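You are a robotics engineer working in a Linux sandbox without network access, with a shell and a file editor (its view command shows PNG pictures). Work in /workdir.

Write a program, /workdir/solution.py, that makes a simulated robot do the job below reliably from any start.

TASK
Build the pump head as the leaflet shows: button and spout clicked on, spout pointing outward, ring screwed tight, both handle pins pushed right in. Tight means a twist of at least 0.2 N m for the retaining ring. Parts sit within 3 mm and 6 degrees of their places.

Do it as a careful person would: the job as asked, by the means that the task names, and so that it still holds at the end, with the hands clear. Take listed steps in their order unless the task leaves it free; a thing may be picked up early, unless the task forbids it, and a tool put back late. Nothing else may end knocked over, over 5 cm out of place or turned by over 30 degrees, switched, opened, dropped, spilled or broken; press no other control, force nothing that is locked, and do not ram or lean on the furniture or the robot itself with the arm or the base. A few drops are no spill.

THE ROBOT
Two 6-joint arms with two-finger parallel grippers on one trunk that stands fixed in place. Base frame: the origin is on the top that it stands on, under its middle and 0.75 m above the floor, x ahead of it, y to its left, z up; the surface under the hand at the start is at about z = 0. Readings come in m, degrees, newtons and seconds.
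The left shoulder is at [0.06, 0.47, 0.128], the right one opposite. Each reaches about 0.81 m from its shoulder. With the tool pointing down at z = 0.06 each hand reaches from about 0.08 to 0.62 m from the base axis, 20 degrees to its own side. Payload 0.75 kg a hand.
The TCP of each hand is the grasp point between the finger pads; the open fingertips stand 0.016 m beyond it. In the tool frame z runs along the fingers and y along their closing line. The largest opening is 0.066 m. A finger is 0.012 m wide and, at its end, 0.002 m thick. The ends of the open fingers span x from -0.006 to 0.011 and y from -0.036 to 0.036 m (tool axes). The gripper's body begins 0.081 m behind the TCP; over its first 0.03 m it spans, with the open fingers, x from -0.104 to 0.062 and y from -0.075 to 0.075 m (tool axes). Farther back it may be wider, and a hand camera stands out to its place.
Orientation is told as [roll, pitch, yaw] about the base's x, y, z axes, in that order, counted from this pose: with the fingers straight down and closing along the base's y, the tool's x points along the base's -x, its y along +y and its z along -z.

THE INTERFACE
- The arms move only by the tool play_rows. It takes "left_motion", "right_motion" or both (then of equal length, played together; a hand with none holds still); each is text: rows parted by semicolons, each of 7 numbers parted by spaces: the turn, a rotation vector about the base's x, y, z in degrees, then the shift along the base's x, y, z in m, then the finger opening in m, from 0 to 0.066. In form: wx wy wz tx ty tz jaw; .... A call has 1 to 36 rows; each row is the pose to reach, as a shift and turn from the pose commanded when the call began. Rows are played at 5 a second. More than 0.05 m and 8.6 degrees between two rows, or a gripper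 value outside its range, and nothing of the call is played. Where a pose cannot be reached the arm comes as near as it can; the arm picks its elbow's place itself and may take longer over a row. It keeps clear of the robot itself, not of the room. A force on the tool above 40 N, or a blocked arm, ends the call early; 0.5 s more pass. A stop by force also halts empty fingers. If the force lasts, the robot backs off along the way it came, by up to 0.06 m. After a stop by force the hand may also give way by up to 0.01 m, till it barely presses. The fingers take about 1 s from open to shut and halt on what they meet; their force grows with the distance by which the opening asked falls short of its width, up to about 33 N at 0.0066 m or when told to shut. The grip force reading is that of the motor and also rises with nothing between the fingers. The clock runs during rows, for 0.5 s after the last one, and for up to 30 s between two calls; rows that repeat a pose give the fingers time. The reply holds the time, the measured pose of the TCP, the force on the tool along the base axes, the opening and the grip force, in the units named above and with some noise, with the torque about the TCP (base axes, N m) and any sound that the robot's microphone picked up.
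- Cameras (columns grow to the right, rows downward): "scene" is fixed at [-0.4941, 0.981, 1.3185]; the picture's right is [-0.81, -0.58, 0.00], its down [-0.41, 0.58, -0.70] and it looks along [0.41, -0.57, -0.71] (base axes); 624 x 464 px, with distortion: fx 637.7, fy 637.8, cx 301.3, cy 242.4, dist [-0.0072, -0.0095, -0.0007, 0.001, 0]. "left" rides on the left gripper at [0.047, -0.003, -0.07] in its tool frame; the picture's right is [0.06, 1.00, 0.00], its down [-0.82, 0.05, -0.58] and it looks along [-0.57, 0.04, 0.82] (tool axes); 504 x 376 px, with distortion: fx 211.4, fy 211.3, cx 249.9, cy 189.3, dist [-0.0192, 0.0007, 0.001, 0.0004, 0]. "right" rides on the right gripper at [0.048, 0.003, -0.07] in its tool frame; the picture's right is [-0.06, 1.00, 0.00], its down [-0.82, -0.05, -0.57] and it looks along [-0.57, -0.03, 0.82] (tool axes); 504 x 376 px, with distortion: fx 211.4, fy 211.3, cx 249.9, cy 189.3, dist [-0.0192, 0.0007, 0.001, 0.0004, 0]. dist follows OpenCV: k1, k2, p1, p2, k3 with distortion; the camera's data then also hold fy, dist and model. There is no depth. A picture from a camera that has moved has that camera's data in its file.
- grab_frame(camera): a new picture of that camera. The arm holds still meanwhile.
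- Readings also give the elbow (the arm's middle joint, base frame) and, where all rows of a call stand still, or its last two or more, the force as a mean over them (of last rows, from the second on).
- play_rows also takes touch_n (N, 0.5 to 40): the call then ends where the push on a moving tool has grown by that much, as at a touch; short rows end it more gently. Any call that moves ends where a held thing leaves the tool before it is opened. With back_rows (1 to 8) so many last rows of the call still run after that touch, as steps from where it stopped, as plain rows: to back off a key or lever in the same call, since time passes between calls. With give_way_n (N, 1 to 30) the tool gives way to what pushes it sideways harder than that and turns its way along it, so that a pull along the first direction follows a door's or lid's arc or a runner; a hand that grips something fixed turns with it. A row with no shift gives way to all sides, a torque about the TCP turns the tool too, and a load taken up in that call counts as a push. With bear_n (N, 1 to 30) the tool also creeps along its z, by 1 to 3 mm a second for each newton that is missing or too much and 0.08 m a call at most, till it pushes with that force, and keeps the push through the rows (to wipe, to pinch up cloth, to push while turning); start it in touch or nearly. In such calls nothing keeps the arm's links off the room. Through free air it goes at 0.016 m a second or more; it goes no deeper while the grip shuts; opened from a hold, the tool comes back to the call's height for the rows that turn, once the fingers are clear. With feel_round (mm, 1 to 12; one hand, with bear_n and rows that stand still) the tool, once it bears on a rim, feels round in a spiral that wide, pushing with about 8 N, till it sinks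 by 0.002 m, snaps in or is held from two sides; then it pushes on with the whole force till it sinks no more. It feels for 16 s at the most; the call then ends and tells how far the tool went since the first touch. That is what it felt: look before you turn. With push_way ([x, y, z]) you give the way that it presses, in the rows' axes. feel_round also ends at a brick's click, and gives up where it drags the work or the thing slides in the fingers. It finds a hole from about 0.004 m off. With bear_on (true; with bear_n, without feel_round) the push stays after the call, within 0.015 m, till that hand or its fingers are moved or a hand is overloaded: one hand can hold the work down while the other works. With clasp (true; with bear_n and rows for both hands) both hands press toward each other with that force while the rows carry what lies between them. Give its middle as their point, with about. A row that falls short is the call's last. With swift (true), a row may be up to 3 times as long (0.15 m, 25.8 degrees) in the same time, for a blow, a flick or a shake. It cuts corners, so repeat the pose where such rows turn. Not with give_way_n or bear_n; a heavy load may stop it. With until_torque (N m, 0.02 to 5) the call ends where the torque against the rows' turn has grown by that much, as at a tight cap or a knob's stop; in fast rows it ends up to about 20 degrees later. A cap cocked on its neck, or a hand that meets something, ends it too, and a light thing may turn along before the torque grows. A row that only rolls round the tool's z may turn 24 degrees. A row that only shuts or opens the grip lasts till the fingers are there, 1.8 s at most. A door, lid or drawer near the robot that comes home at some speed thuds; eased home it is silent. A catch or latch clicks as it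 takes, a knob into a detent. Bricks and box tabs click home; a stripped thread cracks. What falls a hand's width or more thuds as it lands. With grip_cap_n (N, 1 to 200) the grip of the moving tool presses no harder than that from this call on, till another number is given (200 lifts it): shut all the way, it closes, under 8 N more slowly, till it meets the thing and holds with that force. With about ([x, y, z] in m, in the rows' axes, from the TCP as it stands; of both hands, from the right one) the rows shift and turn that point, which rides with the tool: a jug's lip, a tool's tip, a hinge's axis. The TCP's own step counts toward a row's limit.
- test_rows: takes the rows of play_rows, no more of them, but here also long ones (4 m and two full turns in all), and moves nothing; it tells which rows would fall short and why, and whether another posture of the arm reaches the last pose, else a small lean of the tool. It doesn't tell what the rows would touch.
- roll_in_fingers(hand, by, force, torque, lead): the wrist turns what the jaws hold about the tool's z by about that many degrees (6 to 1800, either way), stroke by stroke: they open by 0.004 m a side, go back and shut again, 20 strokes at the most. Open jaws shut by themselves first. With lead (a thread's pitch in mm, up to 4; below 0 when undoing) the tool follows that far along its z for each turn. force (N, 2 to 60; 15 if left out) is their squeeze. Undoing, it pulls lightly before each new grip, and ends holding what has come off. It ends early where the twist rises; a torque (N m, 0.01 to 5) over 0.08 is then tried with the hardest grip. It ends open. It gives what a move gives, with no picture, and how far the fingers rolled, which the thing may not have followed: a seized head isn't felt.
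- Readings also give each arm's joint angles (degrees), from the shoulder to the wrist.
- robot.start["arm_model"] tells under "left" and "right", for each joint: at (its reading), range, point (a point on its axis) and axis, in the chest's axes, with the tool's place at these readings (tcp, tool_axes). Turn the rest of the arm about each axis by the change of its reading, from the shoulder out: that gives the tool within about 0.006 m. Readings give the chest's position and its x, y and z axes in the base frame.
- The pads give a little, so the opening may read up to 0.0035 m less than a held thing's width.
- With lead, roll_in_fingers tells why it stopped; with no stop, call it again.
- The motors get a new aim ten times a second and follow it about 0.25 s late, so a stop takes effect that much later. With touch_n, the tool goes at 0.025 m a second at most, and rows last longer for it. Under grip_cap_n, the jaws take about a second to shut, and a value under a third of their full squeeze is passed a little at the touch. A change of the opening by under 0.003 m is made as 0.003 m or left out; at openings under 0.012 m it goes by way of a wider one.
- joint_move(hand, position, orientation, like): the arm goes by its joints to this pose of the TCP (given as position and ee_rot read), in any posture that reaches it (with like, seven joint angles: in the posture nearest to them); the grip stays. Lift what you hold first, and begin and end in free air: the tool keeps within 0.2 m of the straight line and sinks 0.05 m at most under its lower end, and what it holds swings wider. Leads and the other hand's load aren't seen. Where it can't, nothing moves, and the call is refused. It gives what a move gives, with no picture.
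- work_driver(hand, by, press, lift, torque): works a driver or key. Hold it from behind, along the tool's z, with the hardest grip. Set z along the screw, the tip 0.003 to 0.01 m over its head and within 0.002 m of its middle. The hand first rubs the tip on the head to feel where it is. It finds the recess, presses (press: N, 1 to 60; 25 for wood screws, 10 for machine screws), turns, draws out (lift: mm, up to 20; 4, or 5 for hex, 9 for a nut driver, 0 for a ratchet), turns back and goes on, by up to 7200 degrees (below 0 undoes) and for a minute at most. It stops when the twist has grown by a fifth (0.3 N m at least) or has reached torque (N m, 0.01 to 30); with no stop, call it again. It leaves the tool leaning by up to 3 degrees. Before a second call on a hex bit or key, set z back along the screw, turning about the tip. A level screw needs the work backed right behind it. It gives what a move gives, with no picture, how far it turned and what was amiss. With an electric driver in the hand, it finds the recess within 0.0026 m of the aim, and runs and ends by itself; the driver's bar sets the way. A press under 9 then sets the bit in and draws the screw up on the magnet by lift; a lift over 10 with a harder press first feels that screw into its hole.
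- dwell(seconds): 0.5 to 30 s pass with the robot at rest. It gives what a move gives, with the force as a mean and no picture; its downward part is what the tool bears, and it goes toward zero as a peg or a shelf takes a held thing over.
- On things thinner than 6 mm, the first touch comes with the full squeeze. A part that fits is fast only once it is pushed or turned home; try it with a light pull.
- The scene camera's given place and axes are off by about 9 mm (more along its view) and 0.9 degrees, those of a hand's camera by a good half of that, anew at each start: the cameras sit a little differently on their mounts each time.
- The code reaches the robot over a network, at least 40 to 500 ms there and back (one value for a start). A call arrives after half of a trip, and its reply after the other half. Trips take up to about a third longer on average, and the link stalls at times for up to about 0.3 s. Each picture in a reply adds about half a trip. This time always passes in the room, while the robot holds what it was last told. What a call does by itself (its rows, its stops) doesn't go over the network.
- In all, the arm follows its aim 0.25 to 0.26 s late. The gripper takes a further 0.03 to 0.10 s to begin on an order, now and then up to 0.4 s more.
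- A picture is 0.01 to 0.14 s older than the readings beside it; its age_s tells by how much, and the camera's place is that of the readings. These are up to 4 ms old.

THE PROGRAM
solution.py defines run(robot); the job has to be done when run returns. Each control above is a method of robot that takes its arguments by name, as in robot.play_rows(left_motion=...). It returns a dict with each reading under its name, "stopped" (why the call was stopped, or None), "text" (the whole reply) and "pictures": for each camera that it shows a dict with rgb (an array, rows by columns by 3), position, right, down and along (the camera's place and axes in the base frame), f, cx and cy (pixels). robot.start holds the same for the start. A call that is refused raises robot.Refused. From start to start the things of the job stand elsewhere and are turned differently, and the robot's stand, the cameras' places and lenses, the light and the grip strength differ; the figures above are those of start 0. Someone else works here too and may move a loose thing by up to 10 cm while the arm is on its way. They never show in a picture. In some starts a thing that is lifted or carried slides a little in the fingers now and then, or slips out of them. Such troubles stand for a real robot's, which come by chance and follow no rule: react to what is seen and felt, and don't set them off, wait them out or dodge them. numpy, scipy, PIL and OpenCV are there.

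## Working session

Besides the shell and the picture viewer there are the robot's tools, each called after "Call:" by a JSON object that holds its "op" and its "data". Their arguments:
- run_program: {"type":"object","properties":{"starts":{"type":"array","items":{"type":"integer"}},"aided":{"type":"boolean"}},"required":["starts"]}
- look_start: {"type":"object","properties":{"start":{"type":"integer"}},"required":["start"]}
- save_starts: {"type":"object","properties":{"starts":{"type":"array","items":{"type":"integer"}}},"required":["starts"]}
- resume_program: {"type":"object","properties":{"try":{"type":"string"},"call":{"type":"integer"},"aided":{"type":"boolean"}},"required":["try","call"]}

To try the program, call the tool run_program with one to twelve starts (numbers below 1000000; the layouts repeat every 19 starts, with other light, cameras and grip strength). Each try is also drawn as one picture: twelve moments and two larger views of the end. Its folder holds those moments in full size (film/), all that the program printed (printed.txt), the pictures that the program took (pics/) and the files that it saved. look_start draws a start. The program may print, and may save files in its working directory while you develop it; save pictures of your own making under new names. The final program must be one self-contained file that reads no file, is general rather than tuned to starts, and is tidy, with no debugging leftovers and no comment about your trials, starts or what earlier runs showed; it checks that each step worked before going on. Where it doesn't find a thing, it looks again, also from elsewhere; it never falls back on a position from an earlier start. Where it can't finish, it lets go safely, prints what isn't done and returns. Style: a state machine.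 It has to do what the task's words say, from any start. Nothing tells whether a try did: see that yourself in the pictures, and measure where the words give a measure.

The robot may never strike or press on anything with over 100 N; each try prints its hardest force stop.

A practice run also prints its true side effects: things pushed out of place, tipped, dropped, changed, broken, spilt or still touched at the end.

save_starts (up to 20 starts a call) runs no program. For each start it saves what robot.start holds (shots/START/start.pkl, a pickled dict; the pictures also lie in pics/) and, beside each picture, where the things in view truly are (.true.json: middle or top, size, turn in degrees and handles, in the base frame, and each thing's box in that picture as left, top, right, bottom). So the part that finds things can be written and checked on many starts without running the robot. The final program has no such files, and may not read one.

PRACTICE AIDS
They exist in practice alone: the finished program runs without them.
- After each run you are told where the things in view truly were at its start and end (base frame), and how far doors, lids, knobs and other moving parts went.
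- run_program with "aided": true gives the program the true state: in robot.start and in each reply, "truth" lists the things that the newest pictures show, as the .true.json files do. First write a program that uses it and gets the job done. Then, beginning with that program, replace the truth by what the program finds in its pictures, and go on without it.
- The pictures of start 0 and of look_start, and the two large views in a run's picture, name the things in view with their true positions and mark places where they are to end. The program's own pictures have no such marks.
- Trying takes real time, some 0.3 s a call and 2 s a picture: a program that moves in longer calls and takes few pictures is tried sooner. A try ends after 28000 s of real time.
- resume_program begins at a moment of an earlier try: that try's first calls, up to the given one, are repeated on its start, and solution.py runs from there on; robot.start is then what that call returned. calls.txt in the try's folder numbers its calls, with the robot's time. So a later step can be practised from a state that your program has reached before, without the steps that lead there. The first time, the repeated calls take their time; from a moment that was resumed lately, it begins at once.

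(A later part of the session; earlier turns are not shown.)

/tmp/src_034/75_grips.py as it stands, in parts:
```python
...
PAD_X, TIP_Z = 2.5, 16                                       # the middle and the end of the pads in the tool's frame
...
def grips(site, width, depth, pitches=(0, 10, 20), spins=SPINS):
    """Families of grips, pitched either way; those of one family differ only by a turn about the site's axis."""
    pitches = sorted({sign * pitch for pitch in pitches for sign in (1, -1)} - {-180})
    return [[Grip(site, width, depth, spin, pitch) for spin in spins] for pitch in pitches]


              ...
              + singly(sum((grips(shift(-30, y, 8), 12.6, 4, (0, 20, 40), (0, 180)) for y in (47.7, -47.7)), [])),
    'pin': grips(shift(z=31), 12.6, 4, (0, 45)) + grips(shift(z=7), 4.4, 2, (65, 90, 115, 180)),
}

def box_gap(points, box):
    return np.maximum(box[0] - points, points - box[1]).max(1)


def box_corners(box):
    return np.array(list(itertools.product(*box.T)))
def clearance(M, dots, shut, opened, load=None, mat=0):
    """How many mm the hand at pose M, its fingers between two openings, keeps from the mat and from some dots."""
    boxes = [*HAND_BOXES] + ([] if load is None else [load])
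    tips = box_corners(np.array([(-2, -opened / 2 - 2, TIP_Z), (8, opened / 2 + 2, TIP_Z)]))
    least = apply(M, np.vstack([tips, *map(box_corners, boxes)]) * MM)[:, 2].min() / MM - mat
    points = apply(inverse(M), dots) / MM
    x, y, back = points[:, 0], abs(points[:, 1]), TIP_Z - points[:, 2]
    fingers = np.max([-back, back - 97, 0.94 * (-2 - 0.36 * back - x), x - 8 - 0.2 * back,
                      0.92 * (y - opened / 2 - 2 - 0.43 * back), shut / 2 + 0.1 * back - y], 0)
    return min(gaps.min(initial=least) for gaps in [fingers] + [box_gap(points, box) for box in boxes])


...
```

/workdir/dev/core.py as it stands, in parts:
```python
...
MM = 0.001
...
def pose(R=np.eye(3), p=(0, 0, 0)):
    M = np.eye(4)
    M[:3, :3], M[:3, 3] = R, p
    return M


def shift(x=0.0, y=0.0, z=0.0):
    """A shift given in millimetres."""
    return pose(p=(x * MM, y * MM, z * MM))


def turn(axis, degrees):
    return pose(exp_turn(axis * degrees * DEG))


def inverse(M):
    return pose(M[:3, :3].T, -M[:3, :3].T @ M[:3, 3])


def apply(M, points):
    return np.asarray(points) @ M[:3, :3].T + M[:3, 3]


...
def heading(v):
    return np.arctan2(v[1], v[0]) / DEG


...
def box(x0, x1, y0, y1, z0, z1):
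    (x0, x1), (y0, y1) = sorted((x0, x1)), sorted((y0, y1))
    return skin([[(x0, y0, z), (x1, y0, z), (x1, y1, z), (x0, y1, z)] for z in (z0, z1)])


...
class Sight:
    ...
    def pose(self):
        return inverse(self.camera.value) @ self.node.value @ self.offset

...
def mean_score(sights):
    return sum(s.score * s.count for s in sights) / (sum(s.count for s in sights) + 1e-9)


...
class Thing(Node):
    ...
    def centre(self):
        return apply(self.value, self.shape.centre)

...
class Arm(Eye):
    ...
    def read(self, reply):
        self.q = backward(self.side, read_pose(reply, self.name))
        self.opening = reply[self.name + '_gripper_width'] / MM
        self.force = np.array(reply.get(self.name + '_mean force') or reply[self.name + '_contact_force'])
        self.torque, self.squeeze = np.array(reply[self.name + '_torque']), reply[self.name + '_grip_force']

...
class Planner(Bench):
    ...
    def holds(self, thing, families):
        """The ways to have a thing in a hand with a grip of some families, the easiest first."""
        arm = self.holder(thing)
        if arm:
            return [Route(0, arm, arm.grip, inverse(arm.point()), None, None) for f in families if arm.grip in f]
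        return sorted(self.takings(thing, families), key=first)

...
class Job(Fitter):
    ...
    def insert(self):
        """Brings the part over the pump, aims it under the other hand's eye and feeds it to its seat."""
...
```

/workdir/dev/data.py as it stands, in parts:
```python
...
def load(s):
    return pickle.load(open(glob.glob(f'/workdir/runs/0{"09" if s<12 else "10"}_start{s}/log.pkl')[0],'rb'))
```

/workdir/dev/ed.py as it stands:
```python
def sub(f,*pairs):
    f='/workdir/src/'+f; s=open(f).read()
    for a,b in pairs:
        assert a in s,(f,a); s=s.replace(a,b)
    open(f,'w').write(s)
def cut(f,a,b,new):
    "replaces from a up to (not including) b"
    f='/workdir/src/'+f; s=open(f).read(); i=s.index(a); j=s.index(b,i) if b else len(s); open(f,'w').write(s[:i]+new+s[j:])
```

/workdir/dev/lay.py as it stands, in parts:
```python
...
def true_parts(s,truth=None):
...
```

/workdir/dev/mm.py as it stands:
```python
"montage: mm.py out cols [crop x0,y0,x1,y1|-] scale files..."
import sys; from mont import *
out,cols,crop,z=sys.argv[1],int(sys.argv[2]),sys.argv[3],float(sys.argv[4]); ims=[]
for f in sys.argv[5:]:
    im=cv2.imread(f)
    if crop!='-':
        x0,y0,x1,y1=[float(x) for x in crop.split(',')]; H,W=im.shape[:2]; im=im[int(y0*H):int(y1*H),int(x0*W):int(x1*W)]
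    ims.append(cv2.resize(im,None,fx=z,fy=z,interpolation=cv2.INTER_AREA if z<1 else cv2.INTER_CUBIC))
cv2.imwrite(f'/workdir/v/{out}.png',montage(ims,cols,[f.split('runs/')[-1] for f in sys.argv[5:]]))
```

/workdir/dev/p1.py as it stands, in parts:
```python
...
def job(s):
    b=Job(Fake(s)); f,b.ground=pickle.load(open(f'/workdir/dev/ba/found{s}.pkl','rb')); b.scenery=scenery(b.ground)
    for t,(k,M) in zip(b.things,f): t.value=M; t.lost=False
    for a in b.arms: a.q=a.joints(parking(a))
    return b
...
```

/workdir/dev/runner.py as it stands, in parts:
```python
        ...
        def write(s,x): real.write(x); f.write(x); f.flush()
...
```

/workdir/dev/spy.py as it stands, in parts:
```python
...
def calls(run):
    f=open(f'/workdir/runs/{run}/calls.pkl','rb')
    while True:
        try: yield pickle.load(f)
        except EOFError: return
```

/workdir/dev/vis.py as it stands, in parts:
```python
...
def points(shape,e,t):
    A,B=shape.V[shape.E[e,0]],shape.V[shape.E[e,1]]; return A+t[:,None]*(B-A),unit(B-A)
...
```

```bash
cd /workdir/dev; cat > /tmp/e5.py <<'EOF'
from ed import *
sub('75_grips.py',("""def box_gap(points, box):
    return np.maximum(box[0] - points, points - box[1]).max(1)


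""",""),("""    points = apply(inverse(M), dots) / MM
    x, y, back = points[:, 0], abs(points[:, 1]), TIP_Z - points[:, 2]
""","""    points = M[:3, :3].T @ (dots - M[:3, 3]).T / MM
    x, y, back = points[0], abs(points[1]), TIP_Z - points[2]
"""),("""    return min(gaps.min(initial=least) for gaps in [fingers] + [box_gap(points, box) for box in boxes])
""","""    gaps = [np.maximum(low[:, None] - points, points - high[:, None]).max(0) for low, high in boxes]
    return np.min([fingers, *gaps], initial=least)
"""))
EOF
PYTHONPATH=. python3 /tmp/e5.py; (cd ..; python3 build.py); export OMP_NUM_THREADS=1 OPENBLAS_NUM_THREADS=1; timeout 570 python3 p1.py 6 8 9 10 11 12 13 14 15 16 17 18 2>&1 | sed 's/ w[0-9.]*//g' | cut -c1-330
```

```text
 6|val l 1.8|spr l 1.0|bel l 1.2|but r 1.8|Ml(27,-2,119)|rin r 1.2|spo r*31,26 5.0|han r 1.0|pin l 1.7|Mr(27,0,-59)|pin l 1.7|Mr(27,0,180)|pinch 4.9 13s
 8|Mr(23,-4,180)|val r 0.7|spr l 1.2|bel r 0.9|but r 0.6|rin r 2.0|spo r*0,5 4.4|Mr(25,-2,59)|han r 0.9|pin l 2.8|Mr(25,0,119)|pin l 2.0|Mr(25,0,0)|pinch 4.9 19s
 9|Mr(23,-4,90)|val r 0.7|spr l 2.1|RELAYr 4.4 (30,-17)|bel r 0.6|RELAYl 4.0 (27,15)|but l 0.8|rin l 2.1|spo l*0,5 5.0|Mr(25,0,-120)|han l 3.0|pin NONE|pin r 4.6|Ml(25,0,0)|pinch 4.9 20s
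10|val l 0.9|spr l 1.1|Ml(23,-2,180)|bel r 0.7|but r 0.7|rin r 1.9|spo l 1.8|Mr(25,-2,59)|han r 0.9|pin l 2.6|Mr(25,0,119)|pin l 1.7|Mr(25,0,0)|pinch 4.9 18s
11|val l 0.7|spr l 0.8|bel r 1.7|but l 1.7|rin r 2.5|Ml(29,0,180)|spo r*26,26 5.9|Mr(27,-2,59)|han r 0.9|pin l 2.5|Mr(27,0,119)|pin l 1.5|Mr(27,0,0)|pinch 4.9 20s
12|val l 1.7|spr l 1.2|bel l 0.7|but r 1.0|rin r 1.5|spo r*0,5 4.9|han r 1.8|pin l 1.6|Ml(25,2,-59)|pin l 1.5|Ml(25,2,180)|pinch 4.9 18s
13|Mr(19,-10,29)|val r 1.4|spr r 0.8|bel r 0.7|but r 0.7|rin r 2.4|spo r*31,26 3.9|Mr(21,-10,59)|han r 0.8|pin r 2.4|Mr(23,-10,-120)|pin r 1.4|Mr(31,-10,0)|pinch 5.0 10s
14|val r 1.0|spr l 1.6|bel r 2.0|but r 1.6|rin r 3.2|spo r*0,5 5.1|Ml(27,0,59)|han r 0.9|pin l 2.5|Mr(27,0,119)|pin l 1.5|Mr(27,0,0)|pinch 4.9 15s
15|val r*0,5 4.7|spr l 2.8|bel l 1.6|but r 1.1|rin r 2.5|spo r*31,26 5.2|Ml(27,0,59)|han r 0.9|pin l 2.3|Mr(27,0,119)|pin l 1.7|Mr(27,0,0)|pinch 4.9 16s
16|val l 0.6|spr l 0.9|bel l 0.9|but r 1.0|rin r 2.3|spo r*31,26 4.3|Ml(25,0,59)|han r 1.1|pin l 2.7|Mr(25,0,119)|pin l 1.5|Mr(25,0,0)|pinch 4.9 14s
17|val l 0.7|spr l 1.0|bel r 1.7|but l 1.2|rin r 2.4|Ml(25,0,-30)|spo r*45,15 4.0|Ml(25,0,59)|han r 0.9|pin l 2.6|Mr(25,0,119)|pin l 1.6|Mr(25,0,0)|pinch 4.9 19s
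18|val l 1.4|spr l 0.9|bel l 1.0|Ml(27,-2,-59)|but r 0.7|rin r 1.4|Mr(27,0,59)|spo l 0.8|han r 1.0|pin l 2.5|Mr(27,0,119)|pin l 1.6|Mr(27,0,0)|pinch 4.9 17s
```

```bash
cd /workdir/dev; export OMP_NUM_THREADS=1 OPENBLAS_NUM_THREADS=1; cat > /tmp/l9.py <<'EOF'
import sys; sys.path.insert(0,'/workdir/dev')
from p1 import *
b=job(9)
for t in b.things: print(t.kind,(t.centre()/MM).round(),t.value[:3,2],heading(t.value[:3,0]).round())
P,T=true_parts(9); print([(t['centre'],t['yaw'],t['tilt']) for t in T['handle pin']])
b.things=[t for t in b.things if t.kind in('pin','tray','housing')]
for th in [t for t in b.things if t.kind=='pin']:
    b.part=th
    for n,F in (('F',FITTING),('S',SHIFTING)):
        print(n,[(r.arm.name,round(r.cost,1),(th.value@r.tool)[:3,2]) for r in b.holds(th,F['pin'])])
EOF
python3 /tmp/l9.py; python3 mm.py a 1 - 1.3 /workdir/shots/9/pics/000_scene.png
```

```text
tray [ 120. -285.   15.] [0. 0. 1.] 180.0
housing [177. -58.  27.] [ 0. -0.  1.] 97.0
handle [ 82. 170.   7.] [0. 0. 1.] 153.0
ring [183. 303.   9.] [-0. -0.  1.] -1.0
button [ 36. 291.   9.] [0. 0. 1.] 2.0
bellows [  12. -114.   23.] [0. 0. 1.] 0.0
valve [357. -11.  17.] [-0. -0.  1.] -1.0
pin [  83. -223.   17.] [-0.02  0.99 -0.11] -179.0
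pin [  82. -297.   15.] [ 0.01  1.   -0.06] 179.0
spout [ 222. -313.    9.] [-1.    0.03  0.06] -92.0
spring [131.  54.  17.] [-0. -0.  1.] -5.0
[([0.084, -0.296, 0.016], -87.0, 91), ([0.084, -0.221, 0.016], -87.0, 91)]
F []
S []
F [('right', np.float64(8.0), array([-0.25, -0.23, -0.94]))]
S []
```

View /workdir/v/a.png

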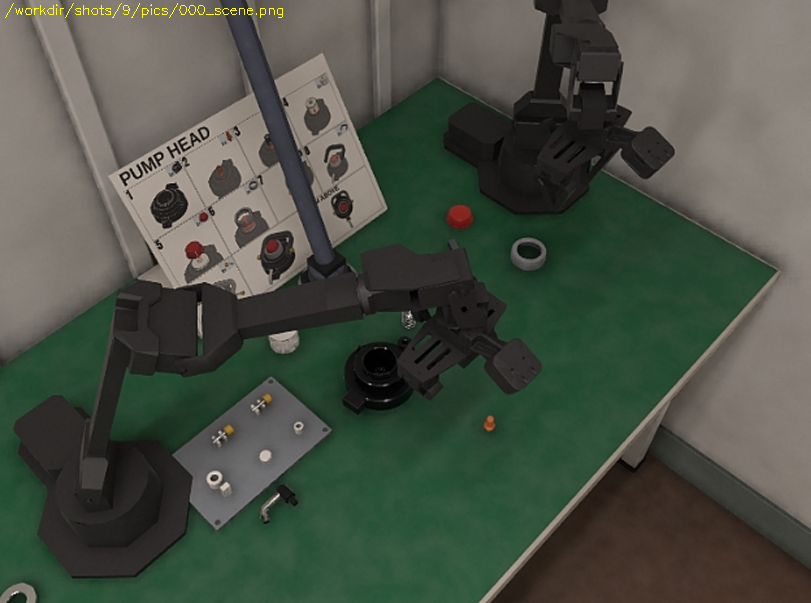

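```bash
cd /workdir/dev; export OMP_NUM_THREADS=1 OPENBLAS_NUM_THREADS=1; PYTHONPATH=. python3 - <<'EOF'
from ed import *
sub('75_grips.py',("grips(shift(z=31), 12.6, 4, (0, 45)) +","grips(shift(z=30.5), 12.6, 4, (0, 45, 90, 105, 120)) +"))
EOF
(cd ..; python3 build.py); python3 /tmp/l9.py | tail -4;  python3 p1.py 9
```

```text
F []
S [('right', np.float64(7.2), array([-0.25,  0.15, -0.96])), ('right', np.float64(7.6), array([-0.25,  0.15, -0.96]))]
F [('right', np.float64(8.0), array([-0.25, -0.23, -0.94]))]
S [('right', np.float64(5.9), array([-0.25, -0.06, -0.97])), ('right', np.float64(6.5), array([-0.25, -0.06, -0.97]))]
 9|Mr(23,-4,90)|val r 0.7 w1.0|spr l 2.1 w1.2|RELAYr 4.4 (30,-17)|bel r 0.6 w0.9|RELAYl 4.0 (27,15)|but l 0.8 w0.8|rin l 2.1 w1.2|spo l*0,5 5.0 w1.3|Mr(25,0,-120)|han l 3.0 w1.0|RELAYr 7.2 (27,-15)|pin r 1.7 w0.7|Mr(25,0,59)|pin r 4.6 w0.6|Ml(25,0,180)|pinch 4.9 20s
```

```bash
cd /workdir; python3 -m pyflakes dev/core.py 2>&1 | head; awk 'length>120{print FILENAME": "FNR}' src/*.py; grep -n "self.done\|self.strokes\|self.offs\|\.paint\b" src/*.py | cut -c1-140; cat solution.py; rm -rf /tmp/src_035; cp -r src /tmp/src_035
du -sh runs; df -h /workdir | tail -1
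```

```text
python3.13: No module named pyflakes
src/70_arm.py: 27
src/70_arm.py: 92
src/82_plans.py: 29
src/82_plans.py: 224
src/82_plans.py: 227
src/88_fitting.py: 21
src/88_fitting.py: 96
src/90_job.py: 144
src/20_mesh.py:57:        self.paint = np.concatenate([np.full(len(F), paint) for paint, _, F in pieces])
src/20_mesh.py:72:        self.glossy = self.paint[self.sides[:, 0]] == PAINTS.index('gloss')
src/50_fit.py:31:        self.view, self.shape, self.node, self.offset, self.weight = view, shape, node, offset, weight
src/50_fit.py:36:        return inverse(self.camera.value) @ self.node.value @ self.offset
src/50_fit.py:55:        k = np.flatnonzero(shape.normals[shape.dot_face] @ (self.node.value @ self.offset)[2, :3] > 0.4)
src/50_fit.py:65:        seen &= (shape.paint[faces] != PAINTS.index('gloss')) | (shape.normals[faces, 2] > 0.5)
src/50_fit.py:67:        return self.view.paints()[rows, columns, shape.paint[faces[seen]]] / 255
src/50_fit.py:73:            self.offsets, self.strengths = self.view.edge_peaks(self.uv, self.normal, reach)
src/50_fit.py:78:        misses = self.offsets - np.sum((self.view.project(P) - self.uv) * self.normal, 1)[:, None]
src/55_search.py:79:        hiding = [t.shape.triangles(C @ t.value)[(t.shape.paint == PAINTS.index('white')) | (t.kind != 'tray')]
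src/55_search.py:102:    paints, paint = np.unique(shape.paint[shape.dot_face], return_inverse=True)
import os,sys; sys.path.insert(0,'/workdir/dev')
from runner import go
def run(robot): go(robot)
5.6G	runs
/dev/vda        252G  7.3G   74G   9% /
```

```bash
cd /workdir; cat > dev/lint.py <<'EOF'
"Undefined globals, unused globals/methods, long lines."
import ast,builtins,sys,re,dis,types
src=open('/workdir/dev/core.py').read(); sys.path.insert(0,'/workdir/dev'); import core
def walk(c):
    yield c
    for k in c.co_consts:
        if isinstance(k,types.CodeType): yield from walk(k)
for c in walk(compile(src,'core','exec')):
    for i in dis.get_instructions(c):
        if i.opname=='LOAD_GLOBAL' and not hasattr(core,i.argval) and not hasattr(builtins,i.argval): print('undefined',i.argval,c.co_name)
tree=ast.parse(src)
names=[n.name for n in ast.walk(tree) if isinstance(n,(ast.FunctionDef,ast.ClassDef))]+[t.id for n in tree.body if isinstance(n,ast.Assign) for tt in n.targets for t in ast.walk(tt) if isinstance(t,ast.Name)]
for n in names:
    if len(re.findall(r'\b'+n+r'\b',src))<2 and n!='run' and not n.startswith('__'): print('unused',n)
stored={n.attr for n in ast.walk(tree) if isinstance(n,ast.Attribute) and isinstance(n.ctx,ast.Store)}|set(names)
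loaded={n.attr for n in ast.walk(tree) if isinstance(n,ast.Attribute) and isinstance(n.ctx,ast.Load)}
print('self attrs never set:',{n.attr for n in ast.walk(tree) if isinstance(n,ast.Attribute) and isinstance(n.value,ast.Name) and n.value.id in('self','arm','thing','part','view','grip') and n.attr not in stored})
print('set but never read:',{n.attr for n in ast.walk(tree) if isinstance(n,ast.Attribute) and isinstance(n.ctx,ast.Store)}-loaded)
print('long lines:',[i+1 for i,l in enumerate(src.split('\n')) if len(l)>120],len(src.split('\n')))
EOF
python3 dev/lint.py
```

```text
self attrs never set: set()
set but never read: {'force', 'spread'}
long lines: [1055, 1120, 1645, 1840, 1843, 1955, 2030, 2249] 2320
```

Call:
{"op": "run_program", "data": {"starts": [5,9,11,12,13,14,15,16,17,18], "aided": true}}

```text
start 5: the program ran to its end; ended at 1270 s after 744 calls; force stops 0; side effects: none; picture: runs/035_start5/film.png
truly, at the start (base frame, m): pump housing middle [0.292, 0.025, 0.027], turned -88.0 degrees; air valve middle [0.31, 0.197, 0.025], turned 168.0 degrees; pump spring middle [0.461, 0.116, 0.017], turned -16.0 degrees; pump bellows middle [0.088, -0.059, 0.023], turned -172.0 degrees; carrying handle middle [0.437, -0.142, 0.008], turned -163.0 degrees; handle pin middle [0.366, 0.296, 0.016], turned 93.0 degrees; handle pin middle [0.366, 0.221, 0.016], turned 93.0 degrees; pump button middle [0.291, -0.125, 0.009], turned 19.0 degrees; retaining ring middle [0.286, -0.253, 0.01], turned -111.0 degrees; pouring spout middle [0.325, 0.393, 0.012], turned 41.0 degrees; leaflet middle [0.613, 0.156, 0.133], turned -85.0 degrees
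truly, at the end (base frame, m): pump housing middle [0.274, 0.02, 0.027], turned -91.0 degrees; carrying handle middle [0.308, 0.02, 0.036], turned -91.0 degrees; handle pin middle [0.276, 0.068, 0.035], turned -83.0 degrees; handle pin middle [0.274, -0.028, 0.035], turned 94.0 degrees; pump button middle [0.274, 0.021, 0.067], turned 35.0 degrees; retaining ring middle [0.275, 0.02, 0.056], turned -53.0 degrees; pouring spout middle [0.19, 0.022, 0.037], turned -90.0 degrees; bezel ring middle [0.369, 0.725, 0.006], turned -90.0 degrees; leaflet middle [0.613, 0.156, 0.133], turned -85.0 degrees
fetch: the spring is not where it was
pinch: a pin still stands out
The pump head is built.

start 9: the program ran to its end; ended at 1561 s after 779 calls; force stops 0; side effects: none; picture: runs/035_start9/film.png
truly, at the start (base frame, m): pump housing middle [0.177, -0.059, 0.027], turned -173.0 degrees; air valve middle [0.357, -0.01, 0.017], turned 129.0 degrees; pump spring middle [0.131, 0.054, 0.017], turned -16.0 degrees; pump bellows middle [0.013, -0.114, 0.023], turned -140.0 degrees; carrying handle middle [0.081, 0.17, 0.008], turned -117.0 degrees; handle pin middle [0.084, -0.296, 0.016], turned -87.0 degrees; handle pin middle [0.084, -0.221, 0.016], turned -87.0 degrees; pump button middle [0.035, 0.29, 0.009], turned -173.0 degrees; retaining ring middle [0.183, 0.303, 0.01], turned 17.0 degrees; pouring spout middle [0.224, -0.313, 0.007], turned -91.0 degrees
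truly, at the end (base frame, m): pump housing middle [0.251, -0.003, 0.027], turned -90.0 degrees; carrying handle middle [0.284, -0.003, 0.036], turned -90.0 degrees; handle pin middle [0.252, 0.045, 0.035], turned -82.0 degrees; handle pin middle [0.251, -0.051, 0.035], turned 65.0 degrees; pump button middle [0.251, -0.003, 0.067], turned -42.0 degrees; retaining ring middle [0.251, -0.003, 0.056], turned 68.0 degrees; pouring spout middle [0.166, -0.003, 0.037], turned -90.0 degrees; push button middle [0.176, -0.686, 0.008], turned 90.0 degrees; bezel ring middle [0.081, -0.64, 0.006], turned 90.0 degrees; bezel ring middle [0.081, -0.725, 0.006], turned 90.0 degrees
pinch: a pin still stands out
The pump head is built.

start 11: the program ran to its end; ended at 1398 s after 835 calls; force stops 0; side effects: none; picture: runs/035_start11/film.png
truly, at the start (base frame, m): pump housing middle [0.274, 0.076, 0.027], turned -8.0 degrees; air valve middle [0.414, 0.157, 0.017], turned 23.0 degrees; pump spring middle [0.423, 0.256, 0.017], turned 21.0 degrees; pump bellows middle [0.292, -0.104, 0.023], turned 163.0 degrees; carrying handle middle [0.371, -0.233, 0.008], turned 5.0 degrees; handle pin middle [0.316, 0.296, 0.016], turned 93.0 degrees; handle pin middle [0.316, 0.221, 0.016], turned 93.0 degrees; pump button middle [0.153, -0.019, 0.009], turned -3.0 degrees; retaining ring middle [0.111, -0.215, 0.01], turned -166.0 degrees; pouring spout middle [0.164, 0.327, 0.007], turned -130.0 degrees; leaflet middle [0.563, 0.018, 0.133], turned -90.0 degrees
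truly, at the end (base frame, m): pump housing middle [0.266, 0.0, 0.027], turned 89.0 degrees; carrying handle middle [0.232, 0.001, 0.036], turned 89.0 degrees; handle pin middle [0.265, 0.049, 0.035], turned -86.0 degrees; handle pin middle [0.265, -0.047, 0.035], turned 93.0 degrees; pump button middle [0.266, 0.0, 0.067], turned 162.0 degrees; retaining ring middle [0.265, 0.001, 0.056], turned -71.0 degrees; pouring spout middle [0.35, 0.0, 0.037], turned 91.0 degrees; bezel ring middle [0.319, 0.64, 0.006], turned -90.0 degrees; push button middle [0.224, 0.686, 0.008], turned -90.0 degrees
insert: the handle does not go in
insert: the handle does not go in
The pump head is built.

start 12: the program ran to its end; ended at 1373 s after 710 calls; force stops 0; side effects: none; picture: runs/035_start12/film.png
truly, at the start (base frame, m): pump housing middle [0.211, 0.026, 0.027], turned -138.0 degrees; pump bellows middle [0.413, 0.118, 0.023], turned 147.0 degrees; carrying handle middle [0.46, -0.224, 0.008], turned 78.0 degrees; handle pin middle [0.366, 0.296, 0.016], turned 93.0 degrees; handle pin middle [0.366, 0.221, 0.016], turned 93.0 degrees; pump button middle [0.231, -0.268, 0.009], turned 103.0 degrees; retaining ring middle [0.339, -0.297, 0.01], turned -79.0 degrees; pouring spout middle [0.339, 0.374, 0.015], turned -72.0 degrees; leaflet middle [0.616, 0.092, 0.133], turned -87.0 degrees
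truly, at the end (base frame, m): pump housing middle [0.267, -0.002, 0.027], turned 89.0 degrees; carrying handle middle [0.233, -0.001, 0.036], turned 89.0 degrees; handle pin middle [0.267, 0.046, 0.035], turned -85.0 degrees; handle pin middle [0.265, -0.049, 0.035], turned 91.0 degrees; pump button middle [0.267, -0.002, 0.067], turned -142.0 degrees; retaining ring middle [0.266, -0.002, 0.056], turned 175.0 degrees; pouring spout middle [0.351, -0.005, 0.037], turned 84.0 degrees
pinch: a pin still stands out
The pump head is built.

start 13: the program ran to its end; ended at 1886 s after 1075 calls; force stops 0; side effects: none; picture: runs/035_start13/film.png
truly, at the start (base frame, m): pump housing middle [0.083, -0.153, 0.027], turned 137.0 degrees; air valve middle [0.159, 0.015, 0.017], turned -40.0 degrees; pump spring middle [0.308, -0.081, 0.017], turned -42.0 degrees; pump bellows middle [0.33, -0.502, 0.023], turned -11.0 degrees; carrying handle middle [0.305, -0.2, 0.008], turned -116.0 degrees; handle pin middle [0.316, 0.096, 0.016], turned 93.0 degrees; handle pin middle [0.316, 0.021, 0.016], turned 93.0 degrees; pump button middle [0.331, -0.378, 0.009], turned 91.0 degrees; retaining ring middle [0.16, -0.344, 0.01], turned -66.0 degrees; pouring spout middle [0.239, 0.228, 0.007], turned -34.0 degrees; bezel ring middle [0.319, 0.44, 0.006], turned -90.0 degrees; bezel ring middle [0.319, 0.525, 0.006], turned -90.0 degrees; push button middle [0.224, 0.486, 0.008], turned -90.0 degrees; leaflet middle [0.573, 0.8, 0.133], turned -90.0 degrees; leaflet middle [0.573, -0.14, 0.133], turned -90.0 degrees
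truly, at the end (base frame, m): pump housing middle [0.291, -0.086, 0.027], turned -86.0 degrees; carrying handle middle [0.325, -0.083, 0.036], turned -86.0 degrees; handle pin middle [0.288, -0.038, 0.035], turned 0.0 degrees; handle pin middle [0.295, -0.133, 0.035], turned 9.0 degrees; pump button middle [0.291, -0.086, 0.067], turned 173.0 degrees; retaining ring middle [0.292, -0.086, 0.056], turned -114.0 degrees; pouring spout middle [0.207, -0.092, 0.037], turned -87.0 degrees; push button middle [0.224, 0.486, 0.008], turned -90.0 degrees; bezel ring middle [0.319, 0.525, 0.006], turned -90.0 degrees; leaflet middle [0.573, -0.14, 0.133], turned -90.0 degrees
insert: the housing is not where it was
insert: the handle does not go in
insert: the handle does not go in
pinch: the pin is not where it was
pinch: a pin still stands out
pinch: a pin still stands out
The pump head is built.

start 14: the program ran to its end; ended at 1799 s after 989 calls; force stops 0; side effects: none; picture: runs/035_start14/film.png
truly, at the start (base frame, m): pump housing middle [0.309, 0.034, 0.027], turned 53.0 degrees; air valve middle [0.306, -0.115, 0.017], turned -114.0 degrees; pump spring middle [0.433, 0.001, 0.017], turned 103.0 degrees; pump bellows middle [0.108, -0.075, 0.023], turned -18.0 degrees; carrying handle middle [0.34, -0.248, 0.008], turned -61.0 degrees; handle pin middle [0.366, 0.246, 0.016], turned 93.0 degrees; handle pin middle [0.366, 0.171, 0.016], turned 93.0 degrees; pump button middle [0.165, -0.283, 0.009], turned -174.0 degrees; retaining ring middle [0.194, -0.388, 0.01], turned -14.0 degrees; pouring spout middle [0.197, 0.282, 0.007], turned -158.0 degrees; leaflet middle [0.619, 0.047, 0.133], turned -91.0 degrees
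truly, at the end (base frame, m): pump housing middle [0.254, 0.002, 0.027], turned 90.0 degrees; carrying handle middle [0.22, 0.003, 0.036], turned 90.0 degrees; handle pin middle [0.253, 0.051, 0.035], turned -86.0 degrees; handle pin middle [0.253, -0.045, 0.035], turned 97.0 degrees; pump button middle [0.254, 0.002, 0.067], turned 6.0 degrees; retaining ring middle [0.254, 0.002, 0.056], turned 125.0 degrees; pouring spout middle [0.339, 0.002, 0.037], turned 91.0 degrees
insert: the pin does not go in
insert: the pin does not go in
pinch: a pin still stands out
The pump head is built.

start 15: the program ran to its end; ended at 1155 s after 670 calls; force stops 0; side effects: none; picture: runs/035_start15/film.png
truly, at the start (base frame, m): pump housing middle [0.338, 0.028, 0.027], turned -40.0 degrees; air valve middle [0.362, 0.158, 0.009], turned 134.0 degrees; pump spring middle [0.08, 0.149, 0.017], turned -105.0 degrees; pump bellows middle [0.136, 0.026, 0.023], turned 0.0 degrees; carrying handle middle [0.296, -0.166, 0.008], turned -165.0 degrees; handle pin middle [0.316, 0.246, 0.016], turned 93.0 degrees; handle pin middle [0.316, 0.171, 0.016], turned 93.0 degrees; pump button middle [0.145, -0.159, 0.009], turned 37.0 degrees; retaining ring middle [0.242, -0.381, 0.01], turned 129.0 degrees; pouring spout middle [0.221, 0.29, 0.015], turned -104.0 degrees; leaflet middle [0.563, 0.02, 0.133], turned -95.0 degrees
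truly, at the end (base frame, m): pump housing middle [0.274, -0.001, 0.027], turned 90.0 degrees; carrying handle middle [0.24, -0.001, 0.036], turned 90.0 degrees; handle pin middle [0.273, 0.047, 0.035], turned -172.0 degrees; handle pin middle [0.273, -0.05, 0.035], turned 98.0 degrees; pump button middle [0.273, -0.001, 0.067], turned 68.0 degrees; retaining ring middle [0.273, -0.001, 0.056], turned -28.0 degrees; pouring spout middle [0.358, 0.001, 0.037], turned 97.0 degrees; bezel ring middle [0.319, 0.59, 0.006], turned -90.0 degrees; bezel ring middle [0.319, 0.675, 0.006], turned -90.0 degrees
fetch: the fingers closed to 14.5 mm on the valve
The pump head is built.

start 16: the program ran to its end; ended at 1217 s after 679 calls; force stops 0; side effects: none; picture: runs/035_start16/film.png
truly, at the start (base frame, m): pump housing middle [0.21, 0.038, 0.027], turned 77.0 degrees; air valve middle [0.317, 0.199, 0.025], turned 90.0 degrees; pump spring middle [0.364, 0.07, 0.017], turned -65.0 degrees; pump bellows middle [0.432, 0.051, 0.023], turned 37.0 degrees; carrying handle middle [0.408, -0.064, 0.008], turned -100.0 degrees; handle pin middle [0.366, 0.246, 0.016], turned 93.0 degrees; handle pin middle [0.366, 0.171, 0.016], turned 93.0 degrees; pump button middle [0.227, -0.1, 0.009], turned 32.0 degrees; retaining ring middle [0.176, -0.315, 0.01], turned -124.0 degrees; pouring spout middle [0.3, 0.38, 0.007], turned -68.0 degrees; leaflet middle [0.612, 0.083, 0.133], turned -90.0 degrees
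truly, at the end (base frame, m): pump housing middle [0.249, 0.0, 0.027], turned 89.0 degrees; carrying handle middle [0.216, 0.0, 0.036], turned 89.0 degrees; handle pin middle [0.248, -0.048, 0.035], turned 80.0 degrees; handle pin middle [0.25, 0.048, 0.035], turned -177.0 degrees; pump button middle [0.249, 0.0, 0.067], turned 53.0 degrees; retaining ring middle [0.249, 0.0, 0.056], turned -6.0 degrees; pouring spout middle [0.334, -0.003, 0.037], turned 86.0 degrees; bezel ring middle [0.369, 0.59, 0.006], turned -90.0 degrees
pinch: a pin still stands out
The pump head is built.

start 17: the program ran to its end; ended at 2362 s after 1526 calls; force stops 0; side effects: none; picture: runs/035_start17/film.png
truly, at the start (base frame, m): pump housing middle [0.201, 0.095, 0.027], turned -134.0 degrees; air valve middle [0.446, 0.103, 0.017], turned 148.0 degrees; pump spring middle [0.392, 0.028, 0.017], turned 45.0 degrees; pump bellows middle [0.112, -0.174, 0.023], turned 4.0 degrees; carrying handle middle [0.377, -0.129, 0.008], turned -172.0 degrees; handle pin middle [0.316, 0.296, 0.016], turned 93.0 degrees; handle pin middle [0.316, 0.221, 0.016], turned 93.0 degrees; pump button middle [0.218, -0.093, 0.009], turned 32.0 degrees; retaining ring middle [0.199, -0.203, 0.01], turned -26.0 degrees; pouring spout middle [0.238, 0.342, 0.015], turned -32.0 degrees; leaflet middle [0.576, 0.043, 0.133], turned -88.0 degrees
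truly, at the end (base frame, m): pump housing middle [0.239, -0.006, 0.027], turned 140.0 degrees; carrying handle middle [0.218, -0.046, 0.036], turned 151.0 degrees; handle pin middle [0.184, 0.01, 0.035], turned 61.0 degrees; handle pin middle [0.271, -0.173, 0.006], turned -160.0 degrees; pump button middle [0.24, -0.006, 0.067], turned -35.0 degrees; retaining ring middle [0.239, -0.006, 0.056], turned 6.0 degrees; pouring spout middle [0.293, 0.059, 0.037], turned 141.0 degrees
insert: the pin does not go in
pinch: the pin is not where it was
insert: the pin does not go in
check: the pin is not where it was
pinch: the pin is not where it was
insert: the pin does not go in
insert: the pin does not go in
insert: the pin does not go in
Not done: the pin is not fitted; the pins are not pushed right in

start 18: the program ran to its end; ended at 1162 s after 662 calls; force stops 0; side effects: none; picture: runs/035_start18/film.png
truly, at the start (base frame, m): pump housing middle [0.401, 0.077, 0.027], turned 130.0 degrees; air valve middle [0.115, 0.245, 0.017], turned -129.0 degrees; pump spring middle [0.222, 0.127, 0.017], turned 162.0 degrees; pump bellows middle [0.215, -0.02, 0.023], turned -81.0 degrees; carrying handle middle [0.447, -0.12, 0.008], turned -90.0 degrees; handle pin middle [0.366, 0.296, 0.016], turned 93.0 degrees; handle pin middle [0.366, 0.221, 0.016], turned 93.0 degrees; pump button middle [0.334, -0.135, 0.009], turned 150.0 degrees; retaining ring middle [0.15, -0.142, 0.01], turned 52.0 degrees; pouring spout middle [0.296, 0.35, 0.028], turned -90.0 degrees; leaflet middle [0.62, 0.076, 0.133], turned -89.0 degrees
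truly, at the end (base frame, m): pump housing middle [0.268, 0.003, 0.027], turned 90.0 degrees; carrying handle middle [0.235, 0.003, 0.036], turned 90.0 degrees; handle pin middle [0.268, 0.051, 0.035], turned -82.0 degrees; handle pin middle [0.268, -0.045, 0.035], turned 96.0 degrees; pump button middle [0.268, 0.003, 0.067], turned 39.0 degrees; retaining ring middle [0.268, 0.003, 0.056], turned -59.0 degrees; pouring spout middle [0.353, -0.001, 0.037], turned 81.0 degrees; bezel ring middle [0.369, 0.64, 0.006], turned -90.0 degrees; push button middle [0.274, 0.686, 0.008], turned -90.0 degrees; bezel ring middle [0.369, 0.725, 0.006], turned -90.0 degrees
The pump head is built.
```

```bash
cd /workdir; for s in 12 15 18 16; do echo "--- $s"; awk '/insert \[.spout/{p=1} /arrange \[.handle/{p=0} p' runs/035_start$s/log.txt | grep -v "^==" | tail -5 | cut -c1-200; done; cat > dev/tl.py <<'EOF'
"timeline of a part's true yaw/pos relative to the housing: tl.py RUN name"
import sys; sys.path.insert(0,'/workdir/dev')
from exp import *
last=None
for n,name,k,r in calls(sys.argv[1]):
    T=r.get('truth') or []; h=[t for t in T if 'housing' in t['name']]; p=[t for t in T if sys.argv[2] in t['name']]
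    if name=='grab_frame' and h and p:
        H=pose(p=h[0]['centre'][:2]+[0])@turn(EZ,h[0]['yaw']-90)
        row=[(*(apply(inverse(H),t['centre'])/MM).round().astype(int).tolist(),int((t['yaw']-h[0]['yaw']+180)%360-180),t['tilt']) for t in p if np.linalg.norm(apply(inverse(H),t['centre']))<0.11]
        if row and (last is None or len(row)!=len(last) or abs(np.array(row)-np.array(last)).max()>1): print(n,row,end='; '); last=row
print()
EOF
for s in 12 15 18 16; do python3 dev/tl.py 035_start$s spout; done
```

```text
--- 12
    watch 397 [ 0.3  0.4 12.8 -0.4  0.3  0.1] sc [0.53 0.45 0.19 0.63 0.54 0.  ] true (181 -19 50 y-96 t1) | (265 -22 27 y-91 t0)
    watch 400 [-0.1  0.4  6.3 -0.2  0.1  0.3] sc [0.48 0.41 0.21 0.63 0.58 0.  ] true (181 -18 44 y-96 t2) | (266 -21 27 y-92 t0)
    press_home True F [-1.6 -2.7 -2.7]
    fit housing sc [0.55 0.54] paint 0.87 at [270. -20.  37.] yaw 179 true (265 -22 27 y-91 t0)
    measure spout off [-0.2 -1.1  0.3 -0.6  0.7 -2.1] sc [0.48 0.62] paint 0.58 true (181 -19 37 y-96 t0) | (265 -22 27 y-91 t0)
--- 15
    watch 412 [-0.2  0.3 13.3 -0.  -0.  -0. ] sc [0.4  0.42 0.24 0.36 0.48 0.75] true (207 -3 48 y-84 t2) | (292 -1 27 y-90 t0)
    watch 415 [ 0.1  0.5  6.  -0.  -0.2  0.1] sc [0.39 0.39 0.27 0.35 0.5  0.59] true (207 -3 41 y-84 t2) | (292 -1 27 y-90 t0)
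    press_home True F [0.8 3.5 3.4]
    fit housing sc [0.53 0.37] paint 0.82 at [289.   2.  37.] yaw 179 true (291 0 27 y-90 t0)
    measure spout off [ 0.   0.5  1.8  0.2 -0.2  1.3] sc [0.29 0.34] paint 0.56 true (207 -3 37 y-83 t0) | (291 0 27 y-90 t0)
--- 18
    watch 413 [-0.1  0.5 13.8 -0.1  0.1 -0. ] sc [0.49 0.47 0.17 0.56 0.64 0.  ] true (334 24 49 y116 t2) | (264 -22 27 y125 t0)
    watch 416 [ 0.7  0.2  4.5 -0.1  0.  -0.2] sc [0.44 0.43 0.17 0.56 0.7  0.  ] true (335 24 40 y116 t2) | (264 -22 27 y125 t0)
    press_home True F [-0.6  1.3 -1.3]
    fit housing sc [0.51 0.52] paint 0.78 at [266. -22.  37.] yaw 34 true (264 -21 27 y125 t0)
    measure spout off [ 0.2 -0.9  0.7  0.   0.1  0.8] sc [0.19 0.58] paint 0.68 true (335 25 37 y116 t0) | (264 -21 27 y125 t0)
--- 16
    watch 378 [ 0.2 -0.2 13.9 -0.1 -0.   0. ] sc [0.46 0.35 0.26 0.35 0.48 0.62] true (199 -42 48 y-8 t3) | (208 43 27 y-5 t0)
    watch 381 [0.3 0.5 6.4 0.1 0.1 0.1] sc [0.4  0.38 0.24 0.3  0.39 0.63] true (200 -41 41 y-7 t3) | (208 43 27 y-5 t0)
    press_home True F [ 0.8  3.1 -0.6]
    fit housing sc [0.39 0.44] paint 0.87 at [209.  41.  35.] yaw -95 true (208 42 27 y-5 t0)
    measure spout off [-0.4 -0.1 -0.2 -1.6 -0.3 -2.4] sc [0.41 0.38] paint 0.69 true (199 -42 37 y-8 t0) | (208 42 27 y-5 t0)
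391 [(84, -1, 55, -4, 2)]; 396 [(84, -2, 50, -5, 1)]; 399 [(85, 0, 44, -4, 2)]; 406 [(84, -2, 37, -5, 0)]; 418 [(85, -3, 40, -5, 1)]; 421 [(85, -1, 43, -4, 0)]; 425 [(84, -2, 37, -5, 0)]; 535 [(84, -2, 40, -5, 1)]; 537 [(85, -2, 43, -5, 1)]; 541 [(85, -2, 37, -5, 0)]; 624 [(84, -2, 40, -4, 1)]; 628 [(84, -1, 42, -4, 1)]; 632 [(84, -2, 37, -5, 0)]; 
406 [(86, 1, 53, 6, 2)]; 411 [(85, 2, 48, 6, 2)]; 414 [(85, 2, 41, 6, 2)]; 421 [(84, 3, 37, 7, 0)]; 435 [(85, 2, 42, 7, 0)]; 443 [(84, 2, 37, 7, 0)]; 560 [(85, 1, 41, 6, 0)]; 562 [(84, 3, 42, 7, 1)]; 566 [(84, 4, 37, 7, 0)]; 602 [(84, 2, 37, 6, 0)]; 624 [(85, 3, 41, 7, 0)]; 628 [(84, 2, 45, 7, 1)]; 632 [(84, 2, 37, 7, 0)]; 
409 [(84, -2, 54, -8, 2)]; 412 [(84, -2, 49, -9, 2)]; 415 [(85, -3, 40, -9, 2)]; 422 [(85, -3, 37, -9, 0)]; 471 [(83, -3, 37, -9, 0)]; 485 [(84, -4, 41, -9, 0)]; 489 [(84, -3, 43, -9, 1)]; 493 [(84, -2, 37, -8, 0)]; 555 [(84, -3, 39, -8, 1)]; 558 [(84, -3, 42, -8, 1)]; 562 [(84, -4, 37, -9, 0)]; 622 [(84, -2, 42, -8, 0)]; 625 [(84, -4, 44, -9, 1)]; 629 [(85, -4, 37, -9, 0)]; 
368 [(87, -2, 56, -2, 2)]; 377 [(85, -2, 48, -3, 3)]; 380 [(84, -1, 41, -2, 3)]; 387 [(84, -2, 37, -3, 0)]; 401 [(84, -2, 41, -3, 1)]; 405 [(84, -1, 43, -2, 1)]; 409 [(84, -1, 37, -2, 0)]; 523 [(84, -1, 40, -3, 0)]; 529 [(84, -1, 37, -3, 0)]; 595 [(84, -1, 39, -2, 1)]; 599 [(84, -1, 46, -2, 1)]; 603 [(85, -1, 37, -2, 0)]; 
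```

```bash
cd /workdir/dev; cat rp.py w1.py w2.py | cut -c1-330
```

```text
"Dev only: offline replay of recorded pictures against a checkpointed job."
from exp import *
import functools
@functools.lru_cache(2)
def allcalls(run): return {n:(name,k,r) for n,name,k,r in calls(run)}
def marks(run): return [(int(l.split()[1]),l.split()[0]) for l in open(f'/workdir/runs/{run}/marks.txt')]
class Fake:
    class Refused(Exception): pass
    def __init__(s): s.pics={}; s.truth=None; s.n=0
    def grab_frame(s,camera): return s.pics[camera]
def state(run,tag):
    "job, and an iterator that plays the state's calls and yields at each picture"
    fake=Fake(); job=restore(fake,run,tag); C=allcalls(run); n0=fake.n
    n1=min([n for n,_ in marks(run) if n>n0]+[max(C)])
    def play():
        for n in range(n0+1,n1+1):
            name,k,r=C[n]; fake.n=n
            if r.get('truth'): fake.truth=r['truth']
            if name=='grab_frame': fake.pics[k['camera']]=r; yield n,next(a for a in job.arms if a.name==k['camera'])
            elif 'left_position' in r:
                for a in job.arms: a.read(r)
    return job,play()
def tags(run,what): return [t for n,t in marks(run) if t.split('_',1)[1] in what]
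"Dev only: replays the watches of recorded inserts and compares with the truth."
from rp import *
from w2 import zoom
from multiprocessing import Pool
def errors(job,arm):
    k=job.part.kind; T=true(job.robot,NAME[k]); H=true(job.robot,'housing')
    if not T or not H: return None
    P=job.pump.value; h=apply(P,SHAPES['housing'].centre); est=arm.load.centre()-h
    t=min(T,key=lambda t:np.linalg.norm(np.array(t[0])-H[0][0]-est))
    Rt=turn(EZ,H[0][1]-90)[:3,:3]
    e=(P[:3,:3].T@est-Rt.T@(np.array(t[0])-H[0][0]))/MM
    return e,angle(arm.load.value[:3,2],P[:3,2]),t[2],(heading(P[:3,0])-H[0][1]+90+180)%360-180
def one(a):
    run,t=a; job,it=state(run,t); arm=job.option.arm; out=[]; last=None; count=0
    if not arm.load: return out
    if RESET: arm.taken=arm.held=nudge(arm.grip.held,gap(arm.taken,arm.grip.held)*[1,0,1,0,0,0]*(abs(gap(arm.taken,arm.grip.held)[4])<1.5*DEG))
    for t_ in job.fitted:
        if t_.kind=='ring' and job.part.kind!='ring': job.fitted[t_]=shift(z=46.5); job.reshape()
    job.lookout=None
    for n,a in it:
        try:
            if a is arm.other and last==(n-1,arm):
                if count==0: job.fit(job.pump,[a.look()],25,turns=range(-6,7,2))
                GAIN.clear(); t0=time.time(); vs=job.watch(arm,[6,1.5,0.5][min(count,2)]); count+=1; e=errors(job,arm)
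                out.append((run[-7:],n,job.part.kind,job.off(arm.load,job.option.seat)[2],e,np.array(job.scores),np.array(GAIN[-2:]),gap(arm.held,arm.grip.held)/UNITS,time.time()-t0))
                if n in PIC: snap(job,vs,f'/workdir/v/w{n}'); cv2.imwrite(f'/workdir/v/z{n}.png',zoom(job,vs,arm,40,5))
                if count>=MAXN: break
        except Trouble as e: out.append((run,n,str(e))); break
        last=n,a
    return out
MARGIN[0]=float(os.environ.get("M",0.1)); BLUR[0]=float(os.environ.get("B",0.7)); TIP[0]=float(os.environ.get("T",2)); RESET=False; MAXN=int(os.environ.get('N',5)); PIC=[int(x) for x in os.environ.get('PIC','').split()]
if __name__=='__main__':
    kinds=[a for a in sys.argv[1:] if a in NAME] or list(NAME); runs=[a for a in sys.argv[1:] if '_start' in a]
    jobs=[(r,t) for r in runs for t in tags(r,['insert']) if restore(None,r,t).part.kind in kinds]
    E=[]
    with Pool(2) as p:
        for out in p.imap(one,jobs):
            for o in out:
                if len(o)==3: print(*o)
                elif o[4] is None: print(*o[:3])
                elif E.append(np.r_[o[4][0],(o[4][1]-o[4][2])]) or not os.environ.get('Q'): print('%s %d %-7s out %5.1f err %s tilt %4.1f/%d yaw %4.1f sc %s gain %s held %s'%(*o[:4],o[4][0].round(1),*o[4][1:],(o[5]*100).astype(int),(o[6]*100).astype(int),o[7][[0,2,4]].round(1)))
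    E=abs(np.array(E)); print(len(E),'med',np.median(E,0),'p80',np.percentile(E,80,0),'p95',np.percentile(E,95,0))
"Dev only: zoomed crops about the load of replayed watches."
from lay import draw
from exp import *
def zoom(job,views,arm,size=50,z=6):
    out=[]
    for v in views:
        items=[(t.shape,t.value) for t in (job.pump,arm.load)]+([(sh,arm.pose()@shift(y=sd*arm.opening/2)) for sd,sh in FINGERS.items()] if v.eye.name!=arm.name else [])
        c=v.project(apply(inverse(v.camera.value),arm.load.centre())); x,y=np.clip(c,size,v.size-size).astype(int)
        for it in ([],items): out.append(draw(v,it,z)[(y-size)*z:(y+size)*z,(x-size)*z:(x+size)*z])
    return np.hstack(out)
```

```bash
cd /workdir/dev; export OMP_NUM_THREADS=1 OPENBLAS_NUM_THREADS=1; python3 - <<'EOF'
s=open('w1.py').read()
s=s.replace('MARGIN[0]=float(os.environ.get("M",0.1)); BLUR[0]=float(os.environ.get("B",0.7)); TIP[0]=float(os.environ.get("T",2)); ','''GAIN=[]; _im=core.improve
def improve(sights,ties,search,margin,judges):
    s=mean_score(judges); r=_im(sights,ties,search,margin,judges); GAIN.append(mean_score(judges)-s); SC[:]=[x.score for x in sights if x.weight]; return r
core.improve=improve; SC=[]
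''').replace('np.array(job.scores)','np.array(SC)')
s=s.replace("(heading(P[:3,0])-H[0][1]+90+180)%360-180","(heading(P[:3,0])-H[0][1]+90+180)%360-180 if k in ROUND else (heading(arm.load.value[:3,0])-heading(P[:3,0])-t[1]+H[0][1]+180)%360-180")
s=s.replace("o[7][[0,2,4]].round(1)","o[7][[0,2,4,5]].round(1)").replace("np.r_[o[4][0],(o[4][1]-o[4][2])]","np.r_[o[4][0],(o[4][1]-o[4][2]),o[4][3]]")
open('w1.py','w').write(s)
EOF
PIC="410 413 407 412" N=3 python3 w1.py 035_start15 035_start18 035_start12 spout; ls ../v/z41*
```

```text
start15 404 spout   out  73.3 err [-0.8 -1.6  1.8] tilt  0.4/2 yaw -6.1 sc [42 46 31 38 18 85] gain [0 0] held [ 0.2  0.6 -0.6 -0.1]
start15 407 spout   out  17.9 err [-0.2 -1.4  1.3] tilt  0.1/2 yaw -6.2 sc [43 40 25 41 46 83] gain [0 0] held [ 0.3  0.3 -0.5 -0. ]
start15 412 spout   out  13.3 err [-0.6 -1.7  1.7] tilt  0.0/2 yaw -6.0 sc [39 42 24 36 48 75] gain [0 0] held [ 0.3  0.3 -0.5 -0.1]
start18 407 spout   out  75.6 err [0.1 1.3 1. ] tilt  0.3/2 yaw  7.5 sc [56 47 23 43 52 64] gain [0 0] held [-0.2  0.8 -0.2 -0.6]
start18 410 spout   out  18.5 err [1.2 2.9 0.9] tilt  0.2/2 yaw  8.7 sc [52 48 19 54 61  0] gain [0 0] held [ 0.2  0.4 -0.2 -0.7]
start18 413 spout   out  13.8 err [0.9 2.9 1.2] tilt  0.1/2 yaw  9.0 sc [49 46 16 55 64  0] gain [0 0] held [ 0.2  0.2 -0.2 -0.7]
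start12 389 spout   out  77.6 err [-0.1  0.5  0.2] tilt  0.6/0 yaw  0.5 sc [56 44 45 49 23 93] gain [ 0 16] held [-0.5 -2.5 -0.5  0.8]
start12 392 spout   out  19.0 err [ 0.9  2.1 -0.7] tilt  2.9/2 yaw  4.0 sc [54 43 19 62 56  0] gain [0 3] held [ 0.7 -3.3 -3.5  0.9]
start12 397 spout   out  12.7 err [ 1.   2.1 -0.9] tilt  0.5/1 yaw  5.1 sc [53 44 19 63 53  0] gain [0 0] held [ 0.7 -2.9 -3.6  0.8]
9 med [0.79 1.68 1.02 1.74 6.09] p80 [0.95 2.41 1.45 1.89 7.97] p95 [1.11 2.92 1.75 1.94 8.85]
../v/z410.png
../v/z412.png
../v/z413.png
```

```bash
cd /workdir; python3 dev/mm.py a 1 - 0.9 v/z412.png v/z413.png >/dev/null
```

```text
(no output)
```

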